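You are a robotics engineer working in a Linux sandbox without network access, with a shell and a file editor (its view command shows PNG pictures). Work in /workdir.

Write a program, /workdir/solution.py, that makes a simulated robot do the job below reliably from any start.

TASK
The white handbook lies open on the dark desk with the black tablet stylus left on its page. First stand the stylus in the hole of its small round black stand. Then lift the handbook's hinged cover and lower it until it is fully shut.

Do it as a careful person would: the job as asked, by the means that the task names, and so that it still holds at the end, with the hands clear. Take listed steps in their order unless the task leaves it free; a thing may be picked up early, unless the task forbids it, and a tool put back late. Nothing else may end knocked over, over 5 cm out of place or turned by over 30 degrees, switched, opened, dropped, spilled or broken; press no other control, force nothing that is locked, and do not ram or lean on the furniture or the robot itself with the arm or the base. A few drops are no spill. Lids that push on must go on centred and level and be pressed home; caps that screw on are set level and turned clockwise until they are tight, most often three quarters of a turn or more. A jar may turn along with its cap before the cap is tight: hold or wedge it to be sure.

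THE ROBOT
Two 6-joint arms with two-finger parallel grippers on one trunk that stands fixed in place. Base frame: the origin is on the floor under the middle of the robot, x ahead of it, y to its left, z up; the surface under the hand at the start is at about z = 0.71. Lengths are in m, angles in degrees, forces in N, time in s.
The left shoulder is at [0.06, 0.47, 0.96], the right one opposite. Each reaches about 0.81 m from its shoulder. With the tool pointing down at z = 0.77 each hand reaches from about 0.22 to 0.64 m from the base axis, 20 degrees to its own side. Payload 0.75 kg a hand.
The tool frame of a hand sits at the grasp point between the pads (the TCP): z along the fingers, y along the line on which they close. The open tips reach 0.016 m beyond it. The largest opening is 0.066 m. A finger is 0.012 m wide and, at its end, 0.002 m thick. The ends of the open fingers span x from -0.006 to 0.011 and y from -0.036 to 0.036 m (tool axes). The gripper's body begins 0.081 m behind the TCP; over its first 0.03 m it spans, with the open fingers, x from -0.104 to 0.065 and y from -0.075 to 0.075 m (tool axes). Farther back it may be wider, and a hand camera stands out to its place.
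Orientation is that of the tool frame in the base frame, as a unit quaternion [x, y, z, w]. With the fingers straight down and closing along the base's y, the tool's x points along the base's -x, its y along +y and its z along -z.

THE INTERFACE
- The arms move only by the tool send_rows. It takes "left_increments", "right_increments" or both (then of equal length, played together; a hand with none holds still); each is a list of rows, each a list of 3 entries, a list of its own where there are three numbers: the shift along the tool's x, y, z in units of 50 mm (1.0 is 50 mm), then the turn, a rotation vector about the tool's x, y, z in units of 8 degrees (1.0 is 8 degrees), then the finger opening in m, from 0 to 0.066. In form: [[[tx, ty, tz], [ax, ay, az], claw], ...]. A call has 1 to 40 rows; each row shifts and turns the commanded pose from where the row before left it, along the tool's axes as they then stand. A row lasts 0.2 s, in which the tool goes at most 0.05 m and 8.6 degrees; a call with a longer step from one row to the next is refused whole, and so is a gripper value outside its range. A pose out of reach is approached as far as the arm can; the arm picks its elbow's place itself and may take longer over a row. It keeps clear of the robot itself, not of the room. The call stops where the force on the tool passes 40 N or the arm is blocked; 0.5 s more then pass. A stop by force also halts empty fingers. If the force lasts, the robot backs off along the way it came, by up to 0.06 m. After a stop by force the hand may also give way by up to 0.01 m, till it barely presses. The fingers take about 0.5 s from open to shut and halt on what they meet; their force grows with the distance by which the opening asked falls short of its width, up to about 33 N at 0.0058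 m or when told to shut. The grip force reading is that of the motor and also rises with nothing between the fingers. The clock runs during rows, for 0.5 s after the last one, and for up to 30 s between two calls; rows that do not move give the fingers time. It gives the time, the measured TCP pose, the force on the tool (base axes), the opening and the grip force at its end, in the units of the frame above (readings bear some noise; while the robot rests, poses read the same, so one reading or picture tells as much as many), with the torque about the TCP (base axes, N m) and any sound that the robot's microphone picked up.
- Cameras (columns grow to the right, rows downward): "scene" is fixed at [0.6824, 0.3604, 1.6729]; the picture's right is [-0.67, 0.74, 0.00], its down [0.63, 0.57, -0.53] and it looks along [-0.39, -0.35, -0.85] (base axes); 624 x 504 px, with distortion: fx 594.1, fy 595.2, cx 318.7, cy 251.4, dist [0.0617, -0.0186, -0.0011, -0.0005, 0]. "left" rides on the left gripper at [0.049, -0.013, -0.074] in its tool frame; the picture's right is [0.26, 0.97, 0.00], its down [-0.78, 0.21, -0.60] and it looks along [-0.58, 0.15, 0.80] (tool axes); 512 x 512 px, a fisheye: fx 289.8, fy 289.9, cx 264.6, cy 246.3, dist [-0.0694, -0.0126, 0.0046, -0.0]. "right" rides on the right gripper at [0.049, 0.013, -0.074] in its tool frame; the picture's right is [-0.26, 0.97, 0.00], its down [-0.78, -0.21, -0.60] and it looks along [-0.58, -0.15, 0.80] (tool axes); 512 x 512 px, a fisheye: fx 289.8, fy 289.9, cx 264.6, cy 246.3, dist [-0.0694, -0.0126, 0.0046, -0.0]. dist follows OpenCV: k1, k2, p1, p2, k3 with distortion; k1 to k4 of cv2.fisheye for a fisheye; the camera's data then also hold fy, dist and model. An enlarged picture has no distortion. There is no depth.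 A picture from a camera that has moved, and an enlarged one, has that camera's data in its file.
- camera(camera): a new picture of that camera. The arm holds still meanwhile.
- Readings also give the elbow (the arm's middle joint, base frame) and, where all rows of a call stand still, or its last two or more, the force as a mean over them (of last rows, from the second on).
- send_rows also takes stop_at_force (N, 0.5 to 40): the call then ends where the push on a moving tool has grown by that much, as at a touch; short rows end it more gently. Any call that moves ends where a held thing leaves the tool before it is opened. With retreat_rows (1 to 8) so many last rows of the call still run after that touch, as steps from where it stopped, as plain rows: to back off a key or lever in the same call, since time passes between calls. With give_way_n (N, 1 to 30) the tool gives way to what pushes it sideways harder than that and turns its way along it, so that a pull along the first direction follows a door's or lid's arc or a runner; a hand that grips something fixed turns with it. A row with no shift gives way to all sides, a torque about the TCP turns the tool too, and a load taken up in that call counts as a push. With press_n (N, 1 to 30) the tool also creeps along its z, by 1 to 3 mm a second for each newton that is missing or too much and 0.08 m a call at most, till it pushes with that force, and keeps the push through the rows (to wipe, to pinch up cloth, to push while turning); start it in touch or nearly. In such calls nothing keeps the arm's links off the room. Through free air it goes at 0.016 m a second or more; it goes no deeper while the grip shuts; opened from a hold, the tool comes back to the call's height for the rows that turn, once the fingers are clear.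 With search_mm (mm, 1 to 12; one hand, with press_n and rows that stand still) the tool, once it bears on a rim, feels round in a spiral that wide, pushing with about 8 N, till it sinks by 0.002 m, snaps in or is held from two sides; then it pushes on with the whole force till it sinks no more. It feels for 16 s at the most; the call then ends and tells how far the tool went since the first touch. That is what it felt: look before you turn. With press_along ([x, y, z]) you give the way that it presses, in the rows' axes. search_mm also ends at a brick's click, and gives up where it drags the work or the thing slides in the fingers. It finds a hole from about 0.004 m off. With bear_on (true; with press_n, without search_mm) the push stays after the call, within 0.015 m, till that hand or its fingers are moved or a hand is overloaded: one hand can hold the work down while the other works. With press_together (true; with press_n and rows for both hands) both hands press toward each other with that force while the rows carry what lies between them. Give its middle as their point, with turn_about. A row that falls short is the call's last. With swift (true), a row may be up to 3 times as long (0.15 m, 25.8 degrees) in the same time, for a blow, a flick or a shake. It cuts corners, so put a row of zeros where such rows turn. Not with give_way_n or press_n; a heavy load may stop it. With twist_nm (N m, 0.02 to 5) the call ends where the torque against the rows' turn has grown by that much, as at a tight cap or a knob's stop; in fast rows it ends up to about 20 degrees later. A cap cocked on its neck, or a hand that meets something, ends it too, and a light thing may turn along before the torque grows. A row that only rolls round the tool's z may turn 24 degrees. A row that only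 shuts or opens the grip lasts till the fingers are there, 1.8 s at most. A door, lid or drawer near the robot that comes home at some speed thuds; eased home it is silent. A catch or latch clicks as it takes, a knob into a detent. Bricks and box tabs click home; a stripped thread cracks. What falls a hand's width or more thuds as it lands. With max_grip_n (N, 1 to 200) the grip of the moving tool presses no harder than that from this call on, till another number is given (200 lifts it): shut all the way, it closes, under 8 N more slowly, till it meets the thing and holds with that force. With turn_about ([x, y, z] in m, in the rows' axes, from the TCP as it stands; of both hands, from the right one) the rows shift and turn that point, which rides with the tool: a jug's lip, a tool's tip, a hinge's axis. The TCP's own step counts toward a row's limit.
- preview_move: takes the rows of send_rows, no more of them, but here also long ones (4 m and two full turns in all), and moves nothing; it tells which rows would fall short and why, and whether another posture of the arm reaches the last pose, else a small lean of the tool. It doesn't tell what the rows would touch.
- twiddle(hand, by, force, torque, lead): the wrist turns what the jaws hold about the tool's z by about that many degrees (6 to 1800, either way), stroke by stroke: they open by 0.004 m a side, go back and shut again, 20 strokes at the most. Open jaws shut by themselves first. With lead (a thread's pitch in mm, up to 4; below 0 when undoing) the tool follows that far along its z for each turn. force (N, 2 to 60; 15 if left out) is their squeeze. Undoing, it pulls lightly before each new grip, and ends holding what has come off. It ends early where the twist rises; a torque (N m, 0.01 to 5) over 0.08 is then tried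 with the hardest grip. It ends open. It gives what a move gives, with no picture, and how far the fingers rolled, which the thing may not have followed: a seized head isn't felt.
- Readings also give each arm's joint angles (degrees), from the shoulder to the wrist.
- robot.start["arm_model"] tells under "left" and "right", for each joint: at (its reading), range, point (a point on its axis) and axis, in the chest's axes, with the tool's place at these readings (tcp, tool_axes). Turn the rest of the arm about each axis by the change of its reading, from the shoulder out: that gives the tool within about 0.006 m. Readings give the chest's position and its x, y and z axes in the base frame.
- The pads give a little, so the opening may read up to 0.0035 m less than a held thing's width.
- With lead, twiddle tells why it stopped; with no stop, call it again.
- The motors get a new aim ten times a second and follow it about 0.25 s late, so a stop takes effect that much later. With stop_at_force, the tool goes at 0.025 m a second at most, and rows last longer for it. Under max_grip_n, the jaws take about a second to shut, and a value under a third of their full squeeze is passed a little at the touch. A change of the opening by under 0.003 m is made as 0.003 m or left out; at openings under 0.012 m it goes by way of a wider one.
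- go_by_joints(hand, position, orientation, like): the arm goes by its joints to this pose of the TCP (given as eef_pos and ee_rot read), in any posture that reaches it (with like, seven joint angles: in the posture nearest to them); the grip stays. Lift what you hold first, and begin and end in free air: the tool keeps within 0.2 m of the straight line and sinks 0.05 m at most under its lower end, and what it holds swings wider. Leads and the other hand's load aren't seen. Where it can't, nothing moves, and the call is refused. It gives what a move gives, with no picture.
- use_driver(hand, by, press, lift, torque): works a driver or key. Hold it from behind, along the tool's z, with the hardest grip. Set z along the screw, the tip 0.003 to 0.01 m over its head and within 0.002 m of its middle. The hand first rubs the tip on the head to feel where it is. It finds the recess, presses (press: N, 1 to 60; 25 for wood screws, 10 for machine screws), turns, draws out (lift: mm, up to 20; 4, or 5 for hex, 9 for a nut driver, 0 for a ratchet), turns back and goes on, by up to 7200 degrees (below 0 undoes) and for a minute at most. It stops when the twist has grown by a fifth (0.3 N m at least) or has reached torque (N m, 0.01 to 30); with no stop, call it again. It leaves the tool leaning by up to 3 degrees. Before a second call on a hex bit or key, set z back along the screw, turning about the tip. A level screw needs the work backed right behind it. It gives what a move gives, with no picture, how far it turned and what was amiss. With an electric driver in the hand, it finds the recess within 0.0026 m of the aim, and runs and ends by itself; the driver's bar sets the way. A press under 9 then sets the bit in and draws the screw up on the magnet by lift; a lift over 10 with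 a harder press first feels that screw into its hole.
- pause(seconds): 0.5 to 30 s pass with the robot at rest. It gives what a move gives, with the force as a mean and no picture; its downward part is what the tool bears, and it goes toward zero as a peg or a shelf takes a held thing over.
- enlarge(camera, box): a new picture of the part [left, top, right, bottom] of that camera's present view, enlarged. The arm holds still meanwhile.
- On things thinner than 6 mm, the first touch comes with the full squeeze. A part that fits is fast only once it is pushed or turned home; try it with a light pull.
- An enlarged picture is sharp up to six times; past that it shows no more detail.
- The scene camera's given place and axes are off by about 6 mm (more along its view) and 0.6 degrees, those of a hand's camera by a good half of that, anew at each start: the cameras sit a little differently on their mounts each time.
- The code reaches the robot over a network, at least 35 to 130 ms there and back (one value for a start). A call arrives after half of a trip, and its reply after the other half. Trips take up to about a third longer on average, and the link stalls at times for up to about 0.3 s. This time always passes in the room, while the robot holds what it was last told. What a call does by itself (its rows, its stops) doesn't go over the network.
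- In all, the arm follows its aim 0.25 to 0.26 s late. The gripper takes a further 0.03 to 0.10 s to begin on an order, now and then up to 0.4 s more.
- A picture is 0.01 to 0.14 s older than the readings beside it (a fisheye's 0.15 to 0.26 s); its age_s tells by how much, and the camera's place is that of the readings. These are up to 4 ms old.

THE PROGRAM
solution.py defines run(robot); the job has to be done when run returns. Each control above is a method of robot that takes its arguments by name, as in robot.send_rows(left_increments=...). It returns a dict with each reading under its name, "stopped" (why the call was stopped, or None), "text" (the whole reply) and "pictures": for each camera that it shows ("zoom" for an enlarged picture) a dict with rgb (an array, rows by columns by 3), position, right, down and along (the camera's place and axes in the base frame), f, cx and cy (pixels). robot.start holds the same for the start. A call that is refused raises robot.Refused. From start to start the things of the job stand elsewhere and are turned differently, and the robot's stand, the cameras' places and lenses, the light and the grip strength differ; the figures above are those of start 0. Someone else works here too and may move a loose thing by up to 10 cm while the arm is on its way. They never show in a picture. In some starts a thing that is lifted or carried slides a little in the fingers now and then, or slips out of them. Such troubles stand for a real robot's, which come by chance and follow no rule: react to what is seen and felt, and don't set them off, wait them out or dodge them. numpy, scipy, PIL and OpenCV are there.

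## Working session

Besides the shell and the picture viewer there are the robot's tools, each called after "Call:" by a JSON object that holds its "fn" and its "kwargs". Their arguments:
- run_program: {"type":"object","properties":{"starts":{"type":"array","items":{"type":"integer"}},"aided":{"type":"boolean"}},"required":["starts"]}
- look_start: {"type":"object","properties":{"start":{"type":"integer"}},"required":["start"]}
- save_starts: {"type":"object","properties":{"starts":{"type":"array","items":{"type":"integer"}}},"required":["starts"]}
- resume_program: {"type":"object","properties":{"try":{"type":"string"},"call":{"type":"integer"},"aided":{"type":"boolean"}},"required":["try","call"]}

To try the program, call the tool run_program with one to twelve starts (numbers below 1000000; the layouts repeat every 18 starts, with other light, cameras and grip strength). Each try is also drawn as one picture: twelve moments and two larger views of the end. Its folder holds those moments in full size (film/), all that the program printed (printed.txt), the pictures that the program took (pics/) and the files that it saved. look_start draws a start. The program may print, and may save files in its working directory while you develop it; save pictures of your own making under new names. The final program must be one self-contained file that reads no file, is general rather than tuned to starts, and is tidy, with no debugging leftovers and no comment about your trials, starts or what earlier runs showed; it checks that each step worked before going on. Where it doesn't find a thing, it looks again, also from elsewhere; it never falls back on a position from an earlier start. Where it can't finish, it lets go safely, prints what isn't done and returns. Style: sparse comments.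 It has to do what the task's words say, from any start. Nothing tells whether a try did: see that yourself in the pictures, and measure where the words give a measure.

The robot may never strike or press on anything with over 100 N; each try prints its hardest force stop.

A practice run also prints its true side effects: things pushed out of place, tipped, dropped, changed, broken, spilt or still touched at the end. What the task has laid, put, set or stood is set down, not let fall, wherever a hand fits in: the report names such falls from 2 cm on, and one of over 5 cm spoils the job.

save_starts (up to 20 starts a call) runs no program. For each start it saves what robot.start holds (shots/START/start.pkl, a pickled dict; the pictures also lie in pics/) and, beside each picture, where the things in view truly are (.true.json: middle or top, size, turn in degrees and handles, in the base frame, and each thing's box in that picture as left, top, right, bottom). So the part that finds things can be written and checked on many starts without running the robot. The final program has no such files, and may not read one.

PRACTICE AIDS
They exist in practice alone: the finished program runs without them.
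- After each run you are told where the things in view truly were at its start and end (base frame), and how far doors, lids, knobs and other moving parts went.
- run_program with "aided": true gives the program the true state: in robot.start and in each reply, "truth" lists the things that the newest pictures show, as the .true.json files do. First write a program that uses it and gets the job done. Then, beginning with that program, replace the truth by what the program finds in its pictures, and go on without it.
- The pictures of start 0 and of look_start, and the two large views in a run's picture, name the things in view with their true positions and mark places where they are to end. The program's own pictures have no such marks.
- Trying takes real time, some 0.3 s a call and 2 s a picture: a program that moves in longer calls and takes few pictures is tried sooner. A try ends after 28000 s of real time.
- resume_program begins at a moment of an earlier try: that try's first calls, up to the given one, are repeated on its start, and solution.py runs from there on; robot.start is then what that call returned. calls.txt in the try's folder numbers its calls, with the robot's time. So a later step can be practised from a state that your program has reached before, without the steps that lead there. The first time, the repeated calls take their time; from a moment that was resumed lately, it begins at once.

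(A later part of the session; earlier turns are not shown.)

Call:
{"fn": "run_program", "kwargs": {"starts": [18,21,23,25,28,30], "aided": true}}

```text
start 18: the program ran to its end; ended at 331 s after 236 calls; force stops 0; side effects: none; picture: runs/023_start18/film.png
truly, at the start (base frame, m): stylus middle [0.344, -0.038, 0.73], turned -90.0 degrees; pen stand middle [0.491, -0.262, 0.723], turned -70.0 degrees; handbook cover middle [0.39, 0.219, 0.744], turned to 170.0 degrees (shut 0.0, open 170.0); handbook middle [0.39, 0.0, 0.717], turned -90.0 degrees; low d piano key middle [0.575, -0.145, 0.734], turned to -0.0 degrees (shut 0.0, open 4.0); low c piano key middle [0.576, -0.122, 0.734], turned to -0.0 degrees (shut 0.0, open 4.0); low e piano key middle [0.583, -0.167, 0.734], turned to -0.0 degrees (shut 0.0, open 4.0); low f piano key middle [0.585, -0.185, 0.734], turned to -0.0 degrees (shut 0.0, open 4.0); low g piano key middle [0.584, -0.208, 0.734], turned to -0.0 degrees (shut 0.0, open 4.0); low c sharp piano key middle [0.598, -0.131, 0.739], turned to -0.0 degrees (shut 0.0, open 4.0); low a piano key middle [0.587, -0.23, 0.734], turned to -0.0 degrees (shut 0.0, open 4.0); low d sharp piano key middle [0.601, -0.152, 0.739], turned to -0.0 degrees (shut 0.0, open 4.0); low f sharp piano key middle [0.607, -0.194, 0.739], turned to -0.0 degrees (shut 0.0, open 4.0); low b piano key middle [0.595, -0.252, 0.734], turned to -0.0 degrees (shut 0.0, open 4.0); low g sharp piano key middle [0.61, -0.215, 0.739], turned to -0.0 degrees (shut 0.0, open 4.0)
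truly, at the end (base frame, m): stylus middle [0.49, -0.258, 0.79], turned -13.0 degrees; pen stand middle [0.491, -0.26, 0.723], turned -70.0 degrees; handbook cover middle [0.39, 0.219, 0.744], turned to 170.0 degrees (shut 0.0, open 170.0); felt cleaning block middle [0.56, 0.2, 0.726], turned -78.0 degrees; test button middle [0.582, 0.335, 0.746], slid to -0.0 (shut 0.0, open 0.002); low a piano key middle [0.587, -0.23, 0.734], turned to -0.0 degrees (shut 0.0, open 4.0); low g piano key middle [0.584, -0.208, 0.734], turned to -0.0 degrees (shut 0.0, open 4.0); high d piano key middle [0.596, -0.293, 0.734], turned to -0.0 degrees (shut 0.0, open 4.0); low b piano key middle [0.595, -0.252, 0.734], turned to -0.0 degrees (shut 0.0, open 4.0); handbook middle [0.39, 0.0, 0.717], turned -90.0 degrees; high c piano key middle [0.598, -0.27, 0.734], turned to -0.0 degrees (shut 0.0, open 4.0); low f piano key middle [0.585, -0.185, 0.734], turned to -0.0 degrees (shut 0.0, open 4.0); high e piano key middle [0.604, -0.315, 0.734], turned to -0.0 degrees (shut 0.0, open 4.0); low e piano key middle [0.583, -0.167, 0.734], turned to -0.0 degrees (shut 0.0, open 4.0); high f piano key middle [0.607, -0.333, 0.734], turned to -0.0 degrees (shut 0.0, open 4.0); low a sharp piano key middle [0.613, -0.237, 0.739], turned to -0.0 degrees (shut 0.0, open 4.0)
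truly, parts that move: handbook cover turns from 0 (shut) to 170 (open) degrees: 170 at the start, 170 to 170 on the way, 170 at the end; low d piano key turns from 0 (shut) to 4 (open) degrees: -0 at the start, -0 to -0 on the way, -0 at the end; low c piano key turns from 0 (shut) to 4 (open) degrees: -0 at the start, -0 to -0 on the way, -0 at the end; low e piano key turns from 0 (shut) to 4 (open) degrees: -0 at the start, -0 to -0 on the way, -0 at the end; low f piano key turns from 0 (shut) to 4 (open) degrees: -0 at the start, -0 to -0 on the way, -0 at the end; low g piano key turns from 0 (shut) to 4 (open) degrees: -0 at the start, -0 to -0 on the way, -0 at the end; low c sharp piano key turns from 0 (shut) to 4 (open) degrees: -0 at the start, -0 to -0 on the way, -0 at the end; low a piano key turns from 0 (shut) to 4 (open) degrees: -0 at the start, -0 to -0 on the way, -0 at the end
NOTE 53.2 heard thud, thud
STOPPED drop test 0.78 t=54.9 stylus [[0.368, -0.149, 0.723], -138.0, 84]
STOPPED 124.7 stopped in row 7 (right hand): the held thing left the tool; the commanded pose is now the measured one
NOTE 124.7 heard thud

start 21: the program ran to its end; ended at 241 s after 192 calls; force stops 1, the hardest at 40 N; side effects: none; picture: runs/023_start21/film.png
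truly, at the start (base frame, m): stylus middle [0.294, -0.037, 0.73], turned -90.0 degrees; pen stand middle [0.371, -0.263, 0.723], turned -116.0 degrees; handbook cover middle [0.34, 0.219, 0.744], turned to 170.0 degrees (shut 0.0, open 170.0); handbook middle [0.34, 0.0, 0.717], turned -90.0 degrees; low d piano key middle [0.525, -0.145, 0.734], turned to -0.0 degrees (shut 0.0, open 4.0); low c piano key middle [0.526, -0.122, 0.734], turned to -0.0 degrees (shut 0.0, open 4.0); low e piano key middle [0.533, -0.167, 0.734], turned to -0.0 degrees (shut 0.0, open 4.0); low c sharp piano key middle [0.548, -0.131, 0.739], turned to -0.0 degrees (shut 0.0, open 4.0); low f piano key middle [0.535, -0.185, 0.734], turned to -0.0 degrees (shut 0.0, open 4.0); low d sharp piano key middle [0.551, -0.152, 0.739], turned to -0.0 degrees (shut 0.0, open 4.0); low g piano key middle [0.534, -0.208, 0.734], turned to -0.0 degrees (shut 0.0, open 4.0); low a piano key middle [0.537, -0.23, 0.734], turned to -0.0 degrees (shut 0.0, open 4.0); low f sharp piano key middle [0.557, -0.194, 0.739], turned to -0.0 degrees (shut 0.0, open 4.0); low g sharp piano key middle [0.56, -0.215, 0.739], turned to -0.0 degrees (shut 0.0, open 4.0); low b piano key middle [0.545, -0.251, 0.734], turned to -0.0 degrees (shut 0.0, open 4.0); low a sharp piano key middle [0.564, -0.236, 0.739], turned to -0.0 degrees (shut 0.0, open 4.0)
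truly, at the end (base frame, m): stylus middle [0.374, -0.261, 0.79], turned 8.0 degrees; pen stand middle [0.373, -0.262, 0.723], turned -116.0 degrees; handbook cover middle [0.34, 0.219, 0.744], turned to 170.0 degrees (shut 0.0, open 170.0); test button middle [0.532, 0.335, 0.746], slid to -0.0 (shut 0.0, open 0.002); felt cleaning block middle [0.51, 0.2, 0.726], turned -78.0 degrees; cord tester middle [0.55, 0.335, 0.726], turned -90.0 degrees; low g piano key middle [0.534, -0.208, 0.734], turned to -0.0 degrees (shut 0.0, open 4.0); low a piano key middle [0.537, -0.23, 0.734], turned to -0.0 degrees (shut 0.0, open 4.0); low f piano key middle [0.535, -0.185, 0.734], turned to -0.0 degrees (shut 0.0, open 4.0); low b piano key middle [0.545, -0.251, 0.734], turned to -0.0 degrees (shut 0.0, open 4.0); low e piano key middle [0.533, -0.167, 0.734], turned to -0.0 degrees (shut 0.0, open 4.0); low d piano key middle [0.525, -0.145, 0.734], turned to -0.0 degrees (shut 0.0, open 4.0); high c piano key middle [0.548, -0.27, 0.734], turned to -0.0 degrees (shut 0.0, open 4.0); high d piano key middle [0.546, -0.293, 0.734], turned to -0.0 degrees (shut 0.0, open 4.0); low g sharp piano key middle [0.56, -0.215, 0.739], turned to -0.0 degrees (shut 0.0, open 4.0); low f sharp piano key middle [0.557, -0.194, 0.739], turned to -0.0 degrees (shut 0.0, open 4.0)
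truly, parts that move: handbook cover turns from 0 (shut) to 170 (open) degrees: 170 at the start, 170 to 170 on the way, 170 at the end; low d piano key turns from 0 (shut) to 4 (open) degrees: -0 at the start, -0 to -0 on the way, -0 at the end; low c piano key turns from 0 (shut) to 4 (open) degrees: -0 at the start, -0 to -0 on the way, -0 at the end; low e piano key turns from 0 (shut) to 4 (open) degrees: -0 at the start, -0 to -0 on the way, -0 at the end; low c sharp piano key turns from 0 (shut) to 4 (open) degrees: -0 at the start, -0 to -0 on the way, -0 at the end; low f piano key turns from 0 (shut) to 4 (open) degrees: -0 at the start, -0 to -0 on the way, -0 at the end; low d sharp piano key turns from 0 (shut) to 4 (open) degrees: -0 at the start, -0 to -0 on the way, -0 at the end; low g piano key turns from 0 (shut) to 4 (open) degrees: -0 at the start, -0 to -0 on the way, -0 at the end
NOTE 46.9 heard thud
STOPPED drop test 0.41 t=48.5 stylus [[0.307, -0.137, 0.715], 81.0, 91]
STOPPED 108.1 stopped in row 2 (right hand): the force on the tool passed its limit at 40 N (the readings are from after the stop); the commanded pose is now the measured one

start 23: the program ran to its end; ended at 204 s after 165 calls; force stops 0; side effects: none; picture: runs/023_start23/film.png
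truly, at the start (base frame, m): stylus middle [0.344, -0.038, 0.73], turned -90.0 degrees; pen stand middle [0.466, -0.202, 0.723], turned -152.0 degrees; handbook cover middle [0.39, 0.219, 0.744], turned to 170.0 degrees (shut 0.0, open 170.0); handbook middle [0.39, 0.0, 0.717], turned -90.0 degrees
truly, at the end (base frame, m): stylus middle [0.461, -0.204, 0.79], turned 157.0 degrees; pen stand middle [0.465, -0.2, 0.723], turned -152.0 degrees; handbook cover middle [0.39, 0.219, 0.744], turned to 170.0 degrees (shut 0.0, open 170.0); felt cleaning block middle [0.56, 0.2, 0.726], turned -78.0 degrees; test button middle [0.582, 0.335, 0.746], slid to -0.0 (shut 0.0, open 0.002); low a piano key middle [0.587, -0.23, 0.734], turned to -0.0 degrees (shut 0.0, open 4.0); low g piano key middle [0.584, -0.208, 0.734], turned to -0.0 degrees (shut 0.0, open 4.0); low b piano key middle [0.595, -0.252, 0.734], turned to -0.0 degrees (shut 0.0, open 4.0); low f piano key middle [0.585, -0.185, 0.734], turned to -0.0 degrees (shut 0.0, open 4.0); high c piano key middle [0.598, -0.27, 0.734], turned to -0.0 degrees (shut 0.0, open 4.0); high d piano key middle [0.596, -0.293, 0.734], turned to -0.0 degrees (shut 0.0, open 4.0); low e piano key middle [0.583, -0.167, 0.734], turned to -0.0 degrees (shut 0.0, open 4.0); low d piano key middle [0.575, -0.145, 0.734], turned to -0.0 degrees (shut 0.0, open 4.0); handbook middle [0.39, 0.0, 0.717], turned -90.0 degrees; cord tester middle [0.6, 0.335, 0.726], turned -90.0 degrees; high e piano key middle [0.604, -0.315, 0.734], turned to -0.0 degrees (shut 0.0, open 4.0)
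truly, parts that move: handbook cover turns from 0 (shut) to 170 (open) degrees: 170 at the start, 170 to 170 on the way, 170 at the end; test button slides from 0 (shut) to 2 (open) mm: -0 at the start, -0 to -0 on the way, -0 at the end; ctrl key slides from 0 (shut) to 2 (open) mm: -0 at the start, -0 to -0 on the way, -0 at the end; low c piano key turns from 0 (shut) to 4 (open) degrees: -0 at the start, -0 to -0 on the way, -0 at the end; fn key slides from 0 (shut) to 2 (open) mm: -0 at the start, -0 to -0 on the way, -0 at the end; shift key slides from 0 (shut) to 2 (open) mm: -0 at the start, -0 to -0 on the way, -0 at the end; caps key slides from 0 (shut) to 2 (open) mm: -0 at the start, -0 to -0 on the way, -0 at the end; low d piano key turns from 0 (shut) to 4 (open) degrees: -0 at the start, -0 to -0 on the way, -0 at the end
NOTE 47.5 heard thud
STOPPED drop test 0.37 t=49.1 stylus [[0.384, -0.103, 0.73], -109.0, 91]

start 25: the program ran to its end; ended at 590 s after 414 calls; force stops 4, the hardest at 40 N; side effects: stylus was dropped, not set down; picture: runs/023_start25/film.png
truly, at the start (base frame, m): stylus middle [0.294, -0.037, 0.73], turned -90.0 degrees; pen stand middle [0.241, -0.258, 0.723], turned 82.0 degrees; handbook cover middle [0.34, 0.219, 0.744], turned to 170.0 degrees (shut 0.0, open 170.0); handbook middle [0.34, 0.0, 0.717], turned -90.0 degrees; felt cleaning block middle [0.51, 0.2, 0.726], turned -78.0 degrees; test button middle [0.532, 0.335, 0.746], slid to -0.0 (shut 0.0, open 0.002); cord tester middle [0.55, 0.335, 0.726], turned -90.0 degrees
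truly, at the end (base frame, m): stylus middle [0.26, -0.084, 0.73], turned 93.0 degrees; pen stand middle [0.241, -0.258, 0.723], turned 82.0 degrees; handbook cover middle [0.34, 0.219, 0.744], turned to 170.0 degrees (shut 0.0, open 170.0); felt cleaning block middle [0.51, 0.2, 0.726], turned -78.0 degrees; test button middle [0.532, 0.335, 0.746], slid to -0.0 (shut 0.0, open 0.002); low a piano key middle [0.55, -0.205, 0.734], turned to -0.0 degrees (shut 0.0, open 4.0); low g piano key middle [0.546, -0.184, 0.734], turned to -0.0 degrees (shut 0.0, open 4.0); cord tester middle [0.55, 0.335, 0.726], turned -90.0 degrees; low b piano key middle [0.559, -0.227, 0.734], turned to -0.0 degrees (shut 0.0, open 4.0); high d piano key middle [0.562, -0.268, 0.734], turned to -0.0 degrees (shut 0.0, open 4.0); high c piano key middle [0.562, -0.245, 0.734], turned to -0.0 degrees (shut 0.0, open 4.0); low f piano key middle [0.546, -0.161, 0.734], turned to -0.0 degrees (shut 0.0, open 4.0); handbook middle [0.34, 0.0, 0.717], turned -90.0 degrees; low e piano key middle [0.543, -0.143, 0.734], turned to -0.0 degrees (shut 0.0, open 4.0); high e piano key middle [0.571, -0.29, 0.734], turned to -0.0 degrees (shut 0.0, open 4.0); low a sharp piano key middle [0.577, -0.211, 0.739], turned to -0.0 degrees (shut 0.0, open 4.0)
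truly, parts that move: handbook cover turns from 0 (shut) to 170 (open) degrees: 170 at the start, 170 to 170 on the way, 170 at the end; test button slides from 0 (shut) to 2 (open) mm: -0 at the start, -0 to -0 on the way, -0 at the end; ctrl key slides from 0 (shut) to 2 (open) mm: -0 at the start, -0 to -0 on the way, -0 at the end; low c piano key turns from 0 (shut) to 4 (open) degrees: -0 at the start, -0 to -0 on the way, -0 at the end; fn key slides from 0 (shut) to 2 (open) mm: -0 at the start, -0 to -0 on the way, -0 at the end; shift key slides from 0 (shut) to 2 (open) mm: -0 at the start, -0 to -0 on the way, -0 at the end; caps key slides from 0 (shut) to 2 (open) mm: -0 at the start, -0 to -0 on the way, -0 at the end; low d piano key turns from 0 (shut) to 4 (open) degrees: -0 at the start, -0 to -0 on the way, -0 at the end
NOTE 47.4 heard thud
STOPPED drop test 0.3 t=49.5 stylus [[0.26, -0.084, 0.73], 93.0, 91]
NOTE 95.0 heard click, click
STOPPED 103.9 stopped in row 3 (right hand): the force on the tool passed its limit at 40 N (the readings are from after the stop); the commanded pose is now the measured one
NOTE 108.0 heard click
NOTE 115.2 heard click
NOTE 117.2 heard click
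NOTE 147.3 heard click
STOPPED 160.0 stopped in row 2 (right hand): the force on the tool passed its limit at 40 N (the readings are from after the stop); the commanded pose is now the measured one
NOTE 164.1 heard click
NOTE 196.7 heard click
STOPPED 204.3 stopped in row 2 (right hand): the force on the tool passed its limit at 40 N (the readings are from after the stop); the commanded pose is now the measured one
NOTE 208.4 heard click
NOTE 239.9 heard click, click
STOPPED 257.1 stopped in row 2 (right hand): the force on the tool passed its limit at 40 N (the readings are from after the stop); the commanded pose is now the measured one
NOTE 262.2 heard click
NOTE 264.2 heard click
NOTE 298.2 heard click
NOTE 334.2 heard click
NOTE 415.8 heard click, click
NOTE 458.1 heard click
NOTE 536.3 heard click, click
Not done: the stylus is not in its stand and the handbook is not shut (the stylus could not be stood).

start 28: the program ran to its end; ended at 272 s after 204 calls; force stops 0; side effects: none; picture: runs/023_start28/film.png
truly, at the start (base frame, m): stylus middle [0.294, 0.013, 0.73], turned -90.0 degrees; pen stand middle [0.416, -0.138, 0.723], turned -44.0 degrees; handbook cover middle [0.34, 0.269, 0.744], turned to 170.0 degrees (shut 0.0, open 170.0); handbook middle [0.34, 0.05, 0.717], turned -90.0 degrees; low d piano key middle [0.525, -0.095, 0.734], turned to -0.0 degrees (shut 0.0, open 4.0); low c piano key middle [0.526, -0.072, 0.734], turned to -0.0 degrees (shut 0.0, open 4.0); low e piano key middle [0.533, -0.117, 0.734], turned to -0.0 degrees (shut 0.0, open 4.0); low f piano key middle [0.535, -0.135, 0.734], turned to -0.0 degrees (shut 0.0, open 4.0); low c sharp piano key middle [0.548, -0.081, 0.739], turned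 to -0.0 degrees (shut 0.0, open 4.0); low d sharp piano key middle [0.551, -0.102, 0.739], turned to -0.0 degrees (shut 0.0, open 4.0); low g piano key middle [0.534, -0.158, 0.734], turned to -0.0 degrees (shut 0.0, open 4.0); low a piano key middle [0.537, -0.18, 0.734], turned to -0.0 degrees (shut 0.0, open 4.0); low f sharp piano key middle [0.557, -0.144, 0.739], turned to -0.0 degrees (shut 0.0, open 4.0); low g sharp piano key middle [0.56, -0.165, 0.739], turned to -0.0 degrees (shut 0.0, open 4.0); low b piano key middle [0.545, -0.201, 0.734], turned to -0.0 degrees (shut 0.0, open 4.0); low a sharp piano key middle [0.564, -0.186, 0.739], turned to -0.0 degrees (shut 0.0, open 4.0)
truly, at the end (base frame, m): stylus middle [0.41, -0.141, 0.79], turned 47.0 degrees; pen stand middle [0.414, -0.137, 0.723], turned -44.0 degrees; handbook cover middle [0.34, 0.269, 0.744], turned to 170.0 degrees (shut 0.0, open 170.0); felt cleaning block middle [0.51, 0.25, 0.726], turned -78.0 degrees; handbook middle [0.34, 0.05, 0.717], turned -90.0 degrees; test button middle [0.532, 0.385, 0.746], slid to -0.0 (shut 0.0, open 0.002); high d piano key middle [0.546, -0.243, 0.734], turned to -0.0 degrees (shut 0.0, open 4.0); low a piano key middle [0.537, -0.18, 0.734], turned to -0.0 degrees (shut 0.0, open 4.0); high c piano key middle [0.548, -0.22, 0.734], turned to -0.0 degrees (shut 0.0, open 4.0); low b piano key middle [0.545, -0.201, 0.734], turned to -0.0 degrees (shut 0.0, open 4.0); low g piano key middle [0.534, -0.158, 0.734], turned to -0.0 degrees (shut 0.0, open 4.0); high e piano key middle [0.554, -0.265, 0.734], turned to -0.0 degrees (shut 0.0, open 4.0); high f piano key middle [0.557, -0.283, 0.734], turned to -0.0 degrees (shut 0.0, open 4.0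); high g piano key middle [0.556, -0.307, 0.734], turned to -0.0 degrees (shut 0.0, open 4.0); high c sharp piano key middle [0.57, -0.229, 0.739], turned to -0.0 degrees (shut 0.0, open 4.0); low f piano key middle [0.535, -0.135, 0.734], turned to -0.0 degrees (shut 0.0, open 4.0)
truly, parts that move: handbook cover turns from 0 (shut) to 170 (open) degrees: 170 at the start, 170 to 170 on the way, 170 at the end; low d piano key turns from 0 (shut) to 4 (open) degrees: -0 at the start, -0 to 0.1 on the way, -0 at the end; low c piano key turns from 0 (shut) to 4 (open) degrees: -0 at the start, -0 to -0 on the way, -0 at the end; low e piano key turns from 0 (shut) to 4 (open) degrees: -0 at the start, -0 to -0 on the way, -0 at the end; low f piano key turns from 0 (shut) to 4 (open) degrees: -0 at the start, -0 to -0 on the way, -0 at the end; low c sharp piano key turns from 0 (shut) to 4 (open) degrees: -0 at the start, -0 to -0 on the way, -0 at the end; low d sharp piano key turns from 0 (shut) to 4 (open) degrees: -0 at the start, -0 to -0 on the way, -0 at the end; low g piano key turns from 0 (shut) to 4 (open) degrees: -0 at the start, -0 to -0 on the way, -0 at the end
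NOTE 65.0 heard click
STOPPED drop test 0.93 t=66.5 stylus [[0.464, -0.08, 0.715], -20.0, 91]

start 30: the program ran to its end; ended at 282 s after 211 calls; force stops 0; side effects: none; picture: runs/023_start30/film.png
truly, at the start (base frame, m): stylus middle [0.344, -0.037, 0.73], turned -90.0 degrees; pen stand middle [0.458, -0.342, 0.723], turned -170.0 degrees; handbook cover middle [0.39, 0.219, 0.744], turned to 170.0 degrees (shut 0.0, open 170.0); handbook middle [0.39, 0.0, 0.717], turned -90.0 degrees; felt cleaning block middle [0.56, 0.2, 0.726], turned -78.0 degrees; low c piano key middle [0.576, -0.122, 0.734], turned to -0.0 degrees (shut 0.0, open 4.0)
truly, at the end (base frame, m): stylus middle [0.467, -0.345, 0.79], turned 155.0 degrees; pen stand middle [0.459, -0.341, 0.723], turned -169.0 degrees; handbook cover middle [0.39, 0.219, 0.744], turned to 170.0 degrees (shut 0.0, open 170.0); felt cleaning block middle [0.56, 0.2, 0.726], turned -78.0 degrees; test button middle [0.582, 0.335, 0.746], slid to -0.0 (shut 0.0, open 0.002); handbook middle [0.39, 0.0, 0.717], turned -90.0 degrees; low a piano key middle [0.587, -0.23, 0.734], turned to -0.0 degrees (shut 0.0, open 4.0); low g piano key middle [0.584, -0.208, 0.734], turned to -0.0 degrees (shut 0.0, open 4.0); low b piano key middle [0.595, -0.251, 0.734], turned to -0.0 degrees (shut 0.0, open 4.0); low f piano key middle [0.585, -0.185, 0.734], turned to -0.0 degrees (shut 0.0, open 4.0); high c piano key middle [0.598, -0.27, 0.734], turned to -0.0 degrees (shut 0.0, open 4.0); high d piano key middle [0.596, -0.293, 0.734], turned to -0.0 degrees (shut 0.0, open 4.0); low e piano key middle [0.583, -0.167, 0.734], turned to -0.0 degrees (shut 0.0, open 4.0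); low d piano key middle [0.575, -0.145, 0.734], turned to -0.0 degrees (shut 0.0, open 4.0); cord tester middle [0.6, 0.335, 0.726], turned -90.0 degrees; low g sharp piano key middle [0.61, -0.215, 0.739], turned to -0.0 degrees (shut 0.0, open 4.0)
truly, parts that move: handbook cover turns from 0 (shut) to 170 (open) degrees: 170 at the start, 170 to 170 on the way, 170 at the end; low c piano key turns from 0 (shut) to 4 (open) degrees: -0 at the start, -0 to -0 on the way, -0 at the end; test button slides from 0 (shut) to 2 (open) mm: -0 at the start, -0 to -0 on the way, -0 at the end; ctrl key slides from 0 (shut) to 2 (open) mm: -0 at the start, -0 to -0 on the way, -0 at the end; fn key slides from 0 (shut) to 2 (open) mm: -0 at the start, -0 to -0 on the way, -0 at the end; shift key slides from 0 (shut) to 2 (open) mm: -0 at the start, -0 to -0 on the way, -0 at the end; caps key slides from 0 (shut) to 2 (open) mm: -0 at the start, -0 to -0 on the way, -0 at the end; low d piano key turns from 0 (shut) to 4 (open) degrees: -0 at the start, -0 to -0 on the way, -0 at the end
NOTE 69.0 heard thud
STOPPED drop test 0.51 t=70.7 stylus [[0.405, -0.161, 0.715], -102.0, 91]
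```

```bash
cd /workdir && sed -n '/drop test/,$p' runs/023_start25/log.txt | grep -a -v "upright\|stand \[" | sed 's/\[[0-9]*\]//g; s/array//g' | cut -c1-170 | head -32; echo; sed -n '/drop test/,$p' runs/023_start21/log.txt | grep -a -v "upright\|stand \[" | sed 's/\[[0-9]*\]//g; s/array//g' | cut -c1-200 | head -24
```

```text
STOPPED drop test 0.3 t=49.5 stylus [[0.26, -0.084, 0.73], 93.0, 91]
   localise left [0.1 1.2 0.7] [-0.1  1.2 -2.4] [21 18 23  4 11  0] err [-6.4  0.8  1.7] [-3.7  2.8  0.6] 
   localise left [2.3 1.7 1.3] [-1.2 -1.1  0.1] [19 18 23  9  7  0] err [-2.8  1.1  4.4] [-5.   1.8  0.6] 
   localise left [ 0.5  0.6 -2.3] [ 0.7  1.5 -0.3] [22 21 10 24 13 21] err [-4.2  2.5  0.9] [-4.2  3.3  0.4] 
book [340.3   3.   -0. ] [24 21 24 23 24 23] t=80.1 
   lying False [(([ 499.7, -186.2,  716. ]), -81, 1.09), (([ 497.7, -180.5,  716. ]), 98, 1.14)]
stylus [ 497.7 -180.5  716. ] 98 t=80.1 stylus [[0.26, -0.084, 0.73], 93.0, 91]
grasp None
   localise right [-4.1  1.5 -3.7] [ 2.3 -1.6  0.9] [20  7  7  0 21  7] err [-0.2  4.4 -0.4] [-0.2 -1.7  3.5] 
   localise right [-0.2 -0.5 -1.4] [-0.1  0.4  0.1] [ 9  0  9  0 21  7] err [-0.8  3.9 -1.8] [-0.3 -1.3  3.7] 
   desk sight [-3.5  3.5  0. ] [0. 0. 0.] 0.55 p [ 494.5 -180.8  762.1] t=93.6 stylus [[0.26, -0.084, 0.73], 93.0, 91]
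NOTE 95.0 heard click, click
   reach right 8 [ 0.6  0.8 -1.7]
   localise right [0.2 0.3 0. ] [-0.   0.   0.1] [ 3  0 10  0 21  8] err [-0.7  4.1 -1.8] [-0.3 -1.3  3.7] 
   desk sight [8.1 7.2 0. ] [0. 0. 2.] 0.55 p [ 493.6 -177.7  748.3] t=102.2 stylus [[0.26, -0.084, 0.73], 93.0, 91]
STOPPED 103.9 stopped in row 3 (right hand): the force on the tool passed its limit at 40 N (the readings are from after the stop); the commanded pose is now the measured
   touched [-2.5 -2.5 18.4]
NOTE 108.0 heard click
NOTE 115.2 heard click
NOTE 117.2 heard click
   reach right 8 [-0.4  0.  -0.6]
   localise right [-0.3  0.3  0. ] [ 0.  -0.1 -0.1] [ 7  0  6  0 21  7] err [-0.8  4.4 -1.8] [-0.3 -1.4  3.7] 
   desk sight [-5.6 -3.  -0. ] [-0. -0. -2.] 0.54 p [ 502.5 -169.7  751.1] t=117.2 stylus [[0.26, -0.084, 0.73], 93.0, 91]
   miss [ -5.8  -3.3 -20.5]
   gripped 0.0 t=119.1 stylus [[0.26, -0.084, 0.73], 93.0, 91]
book [340.3   3.   -0. ] [24 22 24 21 24 23] t=132.8 
   lying False [(([ 502.5, -176.4,  716. ]), -84, 1.1), (([ 501.1, -172.6,  716. ]), 97, 1.12)]
stylus [ 501.1 -172.6  716. ] 97 t=132.8 stylus [[0.26, -0.084, 0.73], 93.0, 91]
grasp None
   localise right [-0.6 -0.1 -1.6] [ 0.1  0.1 -0.2] [19  8  3  0 21  5] err [-1.3  4.3 -3.3] [-0.3 -1.3  3.5] 
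   localise right [-0.4  0.4  1.1] [-0.1 -0.   0. ] [11  1  0  0 22  5] err [-1.7  4.6 -2.3] [-0.4 -1.4  3.5] 
   desk sight [-5.7  5.3  0. ] [0. 0. 0.] 0.56 p [ 502.7 -172.   766.4] t=145.8 stylus [[0.26, -0.084, 0.73], 93.0, 91]

STOPPED drop test 0.41 t=48.5 stylus [[0.307, -0.137, 0.715], 81.0, 91]
   localise left [-3.7 -3.9  6.4] [ 7.9 -0.4  0.4] [20 21 16  8 17  0] err [-10.5  -9.9   0.3] [-2.8 -1.   1.2] 
   localise left [-0.9  2.1  1. ] [ 1.  -0.6  1. ] [22 16 21  9 11  0] err [-9.5 -6.7  0.1] [-1.9 -1.7  2.2] 
   localise left [ 0.2 -1.  -0. ] [-0.3 -0.1 -0.9] [23 23 12 24 12 20] err [-9.1 -9.   0.1] [-2.2 -1.7  1.3] 
book [334.1  -3.1   0.7] [20 22 22 21 23 24] t=82.6 handbook [[0.34, 0.0, 0.717], -90.0, 0]
   lying False [(([449.4,  38. , 716. ]), -89, 0.54), (([449.2,  14. , 716. ]), 90, 0.54)]
   lying False [(([449.7,  -1.1, 716. ]), -89, 0.51), (([450. , -39.1, 716. ]), 90, 0.45)]
   lying False [(([423.4, 135.5, 716. ]), -80, 0.4), (([449.4, 103.5, 716. ]), 94, 0.33)]
   lying False [(([ 303.8, -139.8,  716. ]), -8, 1.22), (([ 301.6, -140.5,  716. ]), 172, 1.18)]
stylus [ 303.8 -139.8  716. ] -8 t=82.6 stylus [[0.307, -0.137, 0.715], 81.0, 91]
grasp None
   localise right [ 0.  -1.5 -0.1] [ 0.3 -0.2  0.6] [13  0 17  0  0  0] err [-6.6 -5.4 -3.6] [ 1.2  1.4 -0.2] 
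   localise right [-0.  -0.2 -0. ] [-0.2  0.  -0.2] [13  0 11  0  0  0] err [-6.7 -6.  -3.6] [ 1.   1.4 -0.4] 
   desk sight [ 5.8 -1.8 -0. ] [0. 0. 0.] 0.69 p [ 343.3 -146.6  765. ] t=94.9 stylus [[0.307, -0.137, 0.715], 81.0, 91]
   localise right [-0.   2.8  0.3] [-0.   0.1  0.1] [9 0 5 0 0 0] err [-6.7 -6.  -3.6] [ 1.   1.4 -0.4] BAD
   desk sight [ 1.8 -1.3 -0. ] [0. 0. 0.] 0.7 p [ 349.5 -146.2  746.1] t=99.1 stylus [[0.307, -0.137, 0.715], 81.0, 91]
STOPPED 108.1 stopped in row 2 (right hand): the force on the tool passed its limit at 40 N (the readings are from after the stop); the commanded pose is now the measured one
   touched [-0.9 -0.3 -2.9]
   localise right [ 0.3 -1.6  0.6] [ 0.6 -2.1 -0.1] [6 0 2 0 0 0] err [-6.7 -6.  -3.6] [ 1.   1.4 -0.4] BAD
   desk sight [-5.7  2.8  0. ] [0. 0. 2.] 0.65 p [ 350.6 -148.3  729. ] t=111.0 stylus [[0.307, -0.137, 0.715], 81.0, 91]
   miss [-5.2  4.1  1.6]
   gripped 0.0097 t=114.7 stylus [[0.305, -0.138, 0.752], 81.0, 90]
   localise right [-1.4  0.5  0.2] [ 0.3 -0.3  0.6] [14  0 20  0  7  0] err [-7.8 -4.5 -3.1] [1.3 1.1 0.1] 
book [333.8  -3.8   0.6] [23 24 23 22 17 24] t=144.0 
```

```bash
cd /workdir && for n in 18 28 30 23; do echo == $n; sed -n '/drop test/,$p' runs/023_start$n/log.txt | grep -a "^stylus\|desk sight\|touched\|miss\|gripped\|^grasp\|^aim\|^sunk\|\] *stylus\|triang" | sed 's/\[[0-9]*\]//g; s/array//g' | cut -c1-135 | head -22; done
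```

```text
== 18
stylus [ 366.9 -134.5  723.3] 138 t=87.1 stylus [[0.368, -0.149, 0.723], -138.0, 84]
grasp None
   desk sight [10.8  9.1 -0.2] [0. 0. 0.] 0.72 p [ 361.1 -127.6  768.1] t=102.5 stylus [[0.368, -0.149, 0.723], -138.0, 84]
   desk sight [2.  2.2 0. ] [0. 0. 1.] 0.81 p [ 377.5 -122.1  752.2] t=107.2 stylus [[0.368, -0.149, 0.723], -138.0, 84]
   desk sight [2.6 3.  0. ] [-0. -0. -3.] 0.65 p [ 376.4 -116.4  728.8] t=118.2 stylus [[0.368, -0.149, 0.723], -138.0, 84]
   miss [ 7.1 -4.8  8.7]
   gripped 0.0101 t=122.3 stylus [[0.364, -0.152, 0.756], -136.0, 83]
stylus [ 396.6 -185.1  716. ] -44 t=154.4 stylus [[0.398, -0.201, 0.715], 47.0, 91]
grasp None
   desk sight [-8.5  2.7  0. ] [-0. -0. -5.] 0.8 p [ 396.2 -183.9  765.3] t=163.6 stylus [[0.398, -0.201, 0.715], 47.0, 91]
   desk sight [-0.2 -2.8 -0. ] [-0. -0. -1.] 0.88 p [ 386.9 -183.2  747.7] t=167.2 stylus [[0.398, -0.201, 0.715], 47.0, 91]
   touched [ 0.8  0.5 -3.3]
   desk sight [ 3.6 -7.4 -0. ] [-0. -0. -1.] 0.94 p [ 388.1 -184.7  728.1] t=194.5 stylus [[0.398, -0.201, 0.715], 47.0, 91]
   miss [ 3.3 -7.9  2.4]
   gripped 0.0101 t=198.5 stylus [[0.398, -0.203, 0.752], 46.0, 90]
stylus [382.  -18.6 729.5] 3 t=225.7 stylus [[0.384, -0.036, 0.73], 95.0, 91]
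grasp (0.07500000000000001, 35.0)
   miss [ 2.6 -0.7 -1.2]
   gripped 0.0103 t=252.8 stylus [[0.384, -0.042, 0.761], 94.0, 92]
   triangulate 2 [-4.7  1.7 -6.6] [0.5 0.5 0.8] [-0.  -0.   0.2 -0.  -0.  -0.2] 0.8
aim [ 2.3 -7.4 63.3] [ 1.2 -0.6] middle [  3.9  -8.2 139.7] t=270.8 stylus [[0.496, -0.269, 0.853], -15.0, 2] pen stand [[0.491, -0.262
   triangulate 2 [ 0.2 -0.1  0.2] [0.  0.1 0.1] [-0.1  0.   0.3 -0.1  0.  -0.3] 0.8
== 28
stylus [468.7 -83.6 716. ] -109 t=95.0 stylus [[0.464, -0.08, 0.715], -20.0, 91]
grasp None
   desk sight [ 1.8 -7.  -0. ] [0. 0. 0.] 0.79 p [ 464.4 -101.   759.2] t=109.4 stylus [[0.464, -0.08, 0.715], -20.0, 91]
   desk sight [-0.4 -4.1 -0. ] [-0. -0. -1.] 0.7 p [ 466.6 -108.   743.8] t=113.6 stylus [[0.464, -0.08, 0.715], -20.0, 91]
   touched [1.5 1.4 5.7]
   desk sight [-0.7 -1.9 -0. ] [0. 0. 0.] 0.68 p [ 464.9 -109.4  735.4] t=135.3 stylus [[0.464, -0.08, 0.715], -20.0, 91]
   miss [-1.  -2.6 -6.6]
   gripped 0.0099 t=139.0 stylus [[0.462, -0.086, 0.742], -21.0, 91]
stylus [331.9  27.3 729.5] -1 t=167.1 stylus [[0.324, 0.028, 0.73], 89.0, 91]
grasp (0.07500000000000001, 35.0)
   miss [ 2.5  0.4 -0.2]
   gripped 0.0099 t=198.8 stylus [[0.325, 0.023, 0.758], 88.0, 91]
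   triangulate 2 [ 2.9 -0.8 -2.6] [-0.1  0.6 -0.2] [-0.  -0.   0.2 -0.1  0.  -0.1] 0.7
aim [ 1.7  0.8 69.3] [-0.4 -0.6] middle [  1.1  -0.  145.8] t=216.3 stylus [[0.415, -0.139, 0.858], 46.0, 2] pen stand [[0.415, -0.138,
   triangulate 2 [-0.6 -0.4  0. ] [-0.2  0.2 -0.2] [-0. -0.  0. -0.  0. -0.] 0.7
aim [-0.9 -0.7 57.4] [-0.1 -0.4] middle [ -1.   -1.2 133.9] t=218.4 stylus [[0.413, -0.139, 0.847], 47.0, 1] pen stand [[0.415, -0.138,
sunk [2.6 1.6 0.4] 0.0099 t=237.8 stylus [[0.414, -0.138, 0.79], 47.0, 1] pen stand [[0.414, -0.137, 0.723], -44.0, 0]
== 30
stylus [ 415.1 -160.7  716. ] -12 t=104.1 stylus [[0.405, -0.161, 0.715], -102.0, 91]
grasp None
   desk sight [ 3.7 -1.8 -0. ] [0. 0. 0.] 0.91 p [ 415.6 -157.7  766.5] t=115.5 stylus [[0.405, -0.161, 0.715], -102.0, 91]
   desk sight [ 3.7 -1.8 -0. ] [-0. -0. -2.] 0.85 p [ 418.5 -162.3  746.4] t=117.1 stylus [[0.405, -0.161, 0.715], -102.0, 91]
   touched [0.  2.1 0.1]
   desk sight [ 5.3 -3.4 -0. ] [0. 0. 0.] 0.94 p [ 422.2 -164.2  732.4] t=140.3 stylus [[0.405, -0.161, 0.715], -102.0, 91]
   miss [ 5.5 -3.4 -1.8]
   gripped 0.0099 t=144.3 stylus [[0.404, -0.164, 0.748], -102.0, 90]
stylus [378.8 -28.5 729.5] 2 t=170.7 stylus [[0.372, -0.03, 0.73], -88.0, 91]
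grasp (0.07500000000000001, 35.0)
   miss [ 1.   1.  -0.2]
   gripped 0.0099 t=194.2 stylus [[0.37, -0.034, 0.761], -88.0, 90]
   triangulate 2 [-0.2  2.1  5. ] [-0.2  0.8 -0.3] [ 0.1 -0.1 -0.1  0.   0.  -0. ] 0.8
aim [ 1.   4.7 61.2] [-0.2 -0.9] middle [  0.8   3.5 137.7] t=212.9 stylus [[0.459, -0.339, 0.851], 156.0, 2] pen stand [[0.458, -0.342
   triangulate 2 [ 0.2 -0.2  0.4] [-0.4  1.4 -0.5] [ 0.2 -0.1 -0.1  0.1  0.   0.1] 0.8
aim [ 1.3  2.3 58.2] [-0.8 -1.8] middle [  0.3  -0.  134.7] t=215.1 stylus [[0.459, -0.341, 0.848], 156.0, 1] pen stand [[0.458, -0.342
sunk [ 1.8  0.5 -1.5] 0.0099 t=239.5 stylus [[0.46, -0.341, 0.79], 156.0, 1] pen stand [[0.459, -0.341, 0.723], -169.0, 0]
== 23
stylus [ 382.8 -111.3  729.5] -19 t=84.4 stylus [[0.384, -0.103, 0.73], -109.0, 91]
grasp (0.07500000000000001, 35.0)
stylus [397.3 -60.7 729.5] -7 t=104.6 stylus [[0.399, -0.053, 0.73], -97.0, 91]
grasp (0.07500000000000001, 35.0)
   miss [-0.1  3.  -0.5]
   gripped 0.0098 t=123.3 stylus [[0.398, -0.06, 0.761], -98.0, 91]
   triangulate 2 [-17.   -9.1   4.7] [-1.1  1.6 -1.6] [-0.3  0.   0.1 -0.4  0.2 -0.3] 0.9
aim [-5.7 -6.3 48.7] [-1.7 -2.1] middle [ -8.   -9.1 125.1] t=140.7 stylus [[0.456, -0.21, 0.839], 157.0, 3] pen stand [[0.466, -0.202,
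   triangulate 2 [-0.5  1.4  1.5] [-0.3  0.3 -0.5] [ 0. -0. -0. -0.  0. -0.] 0.9
aim [ 0.7  0.2 51.9] [-0.2 -0.1] middle [  0.4  -0.  128.4] t=144.9 stylus [[0.465, -0.201, 0.842], 157.0, 1] pen stand [[0.466, -0.202
sunk [ 1.2  2.3 -1.2] 0.0098 t=165.6 stylus [[0.465, -0.2, 0.79], 157.0, 1] pen stand [[0.465, -0.2, 0.723], -152.0, 0]
```

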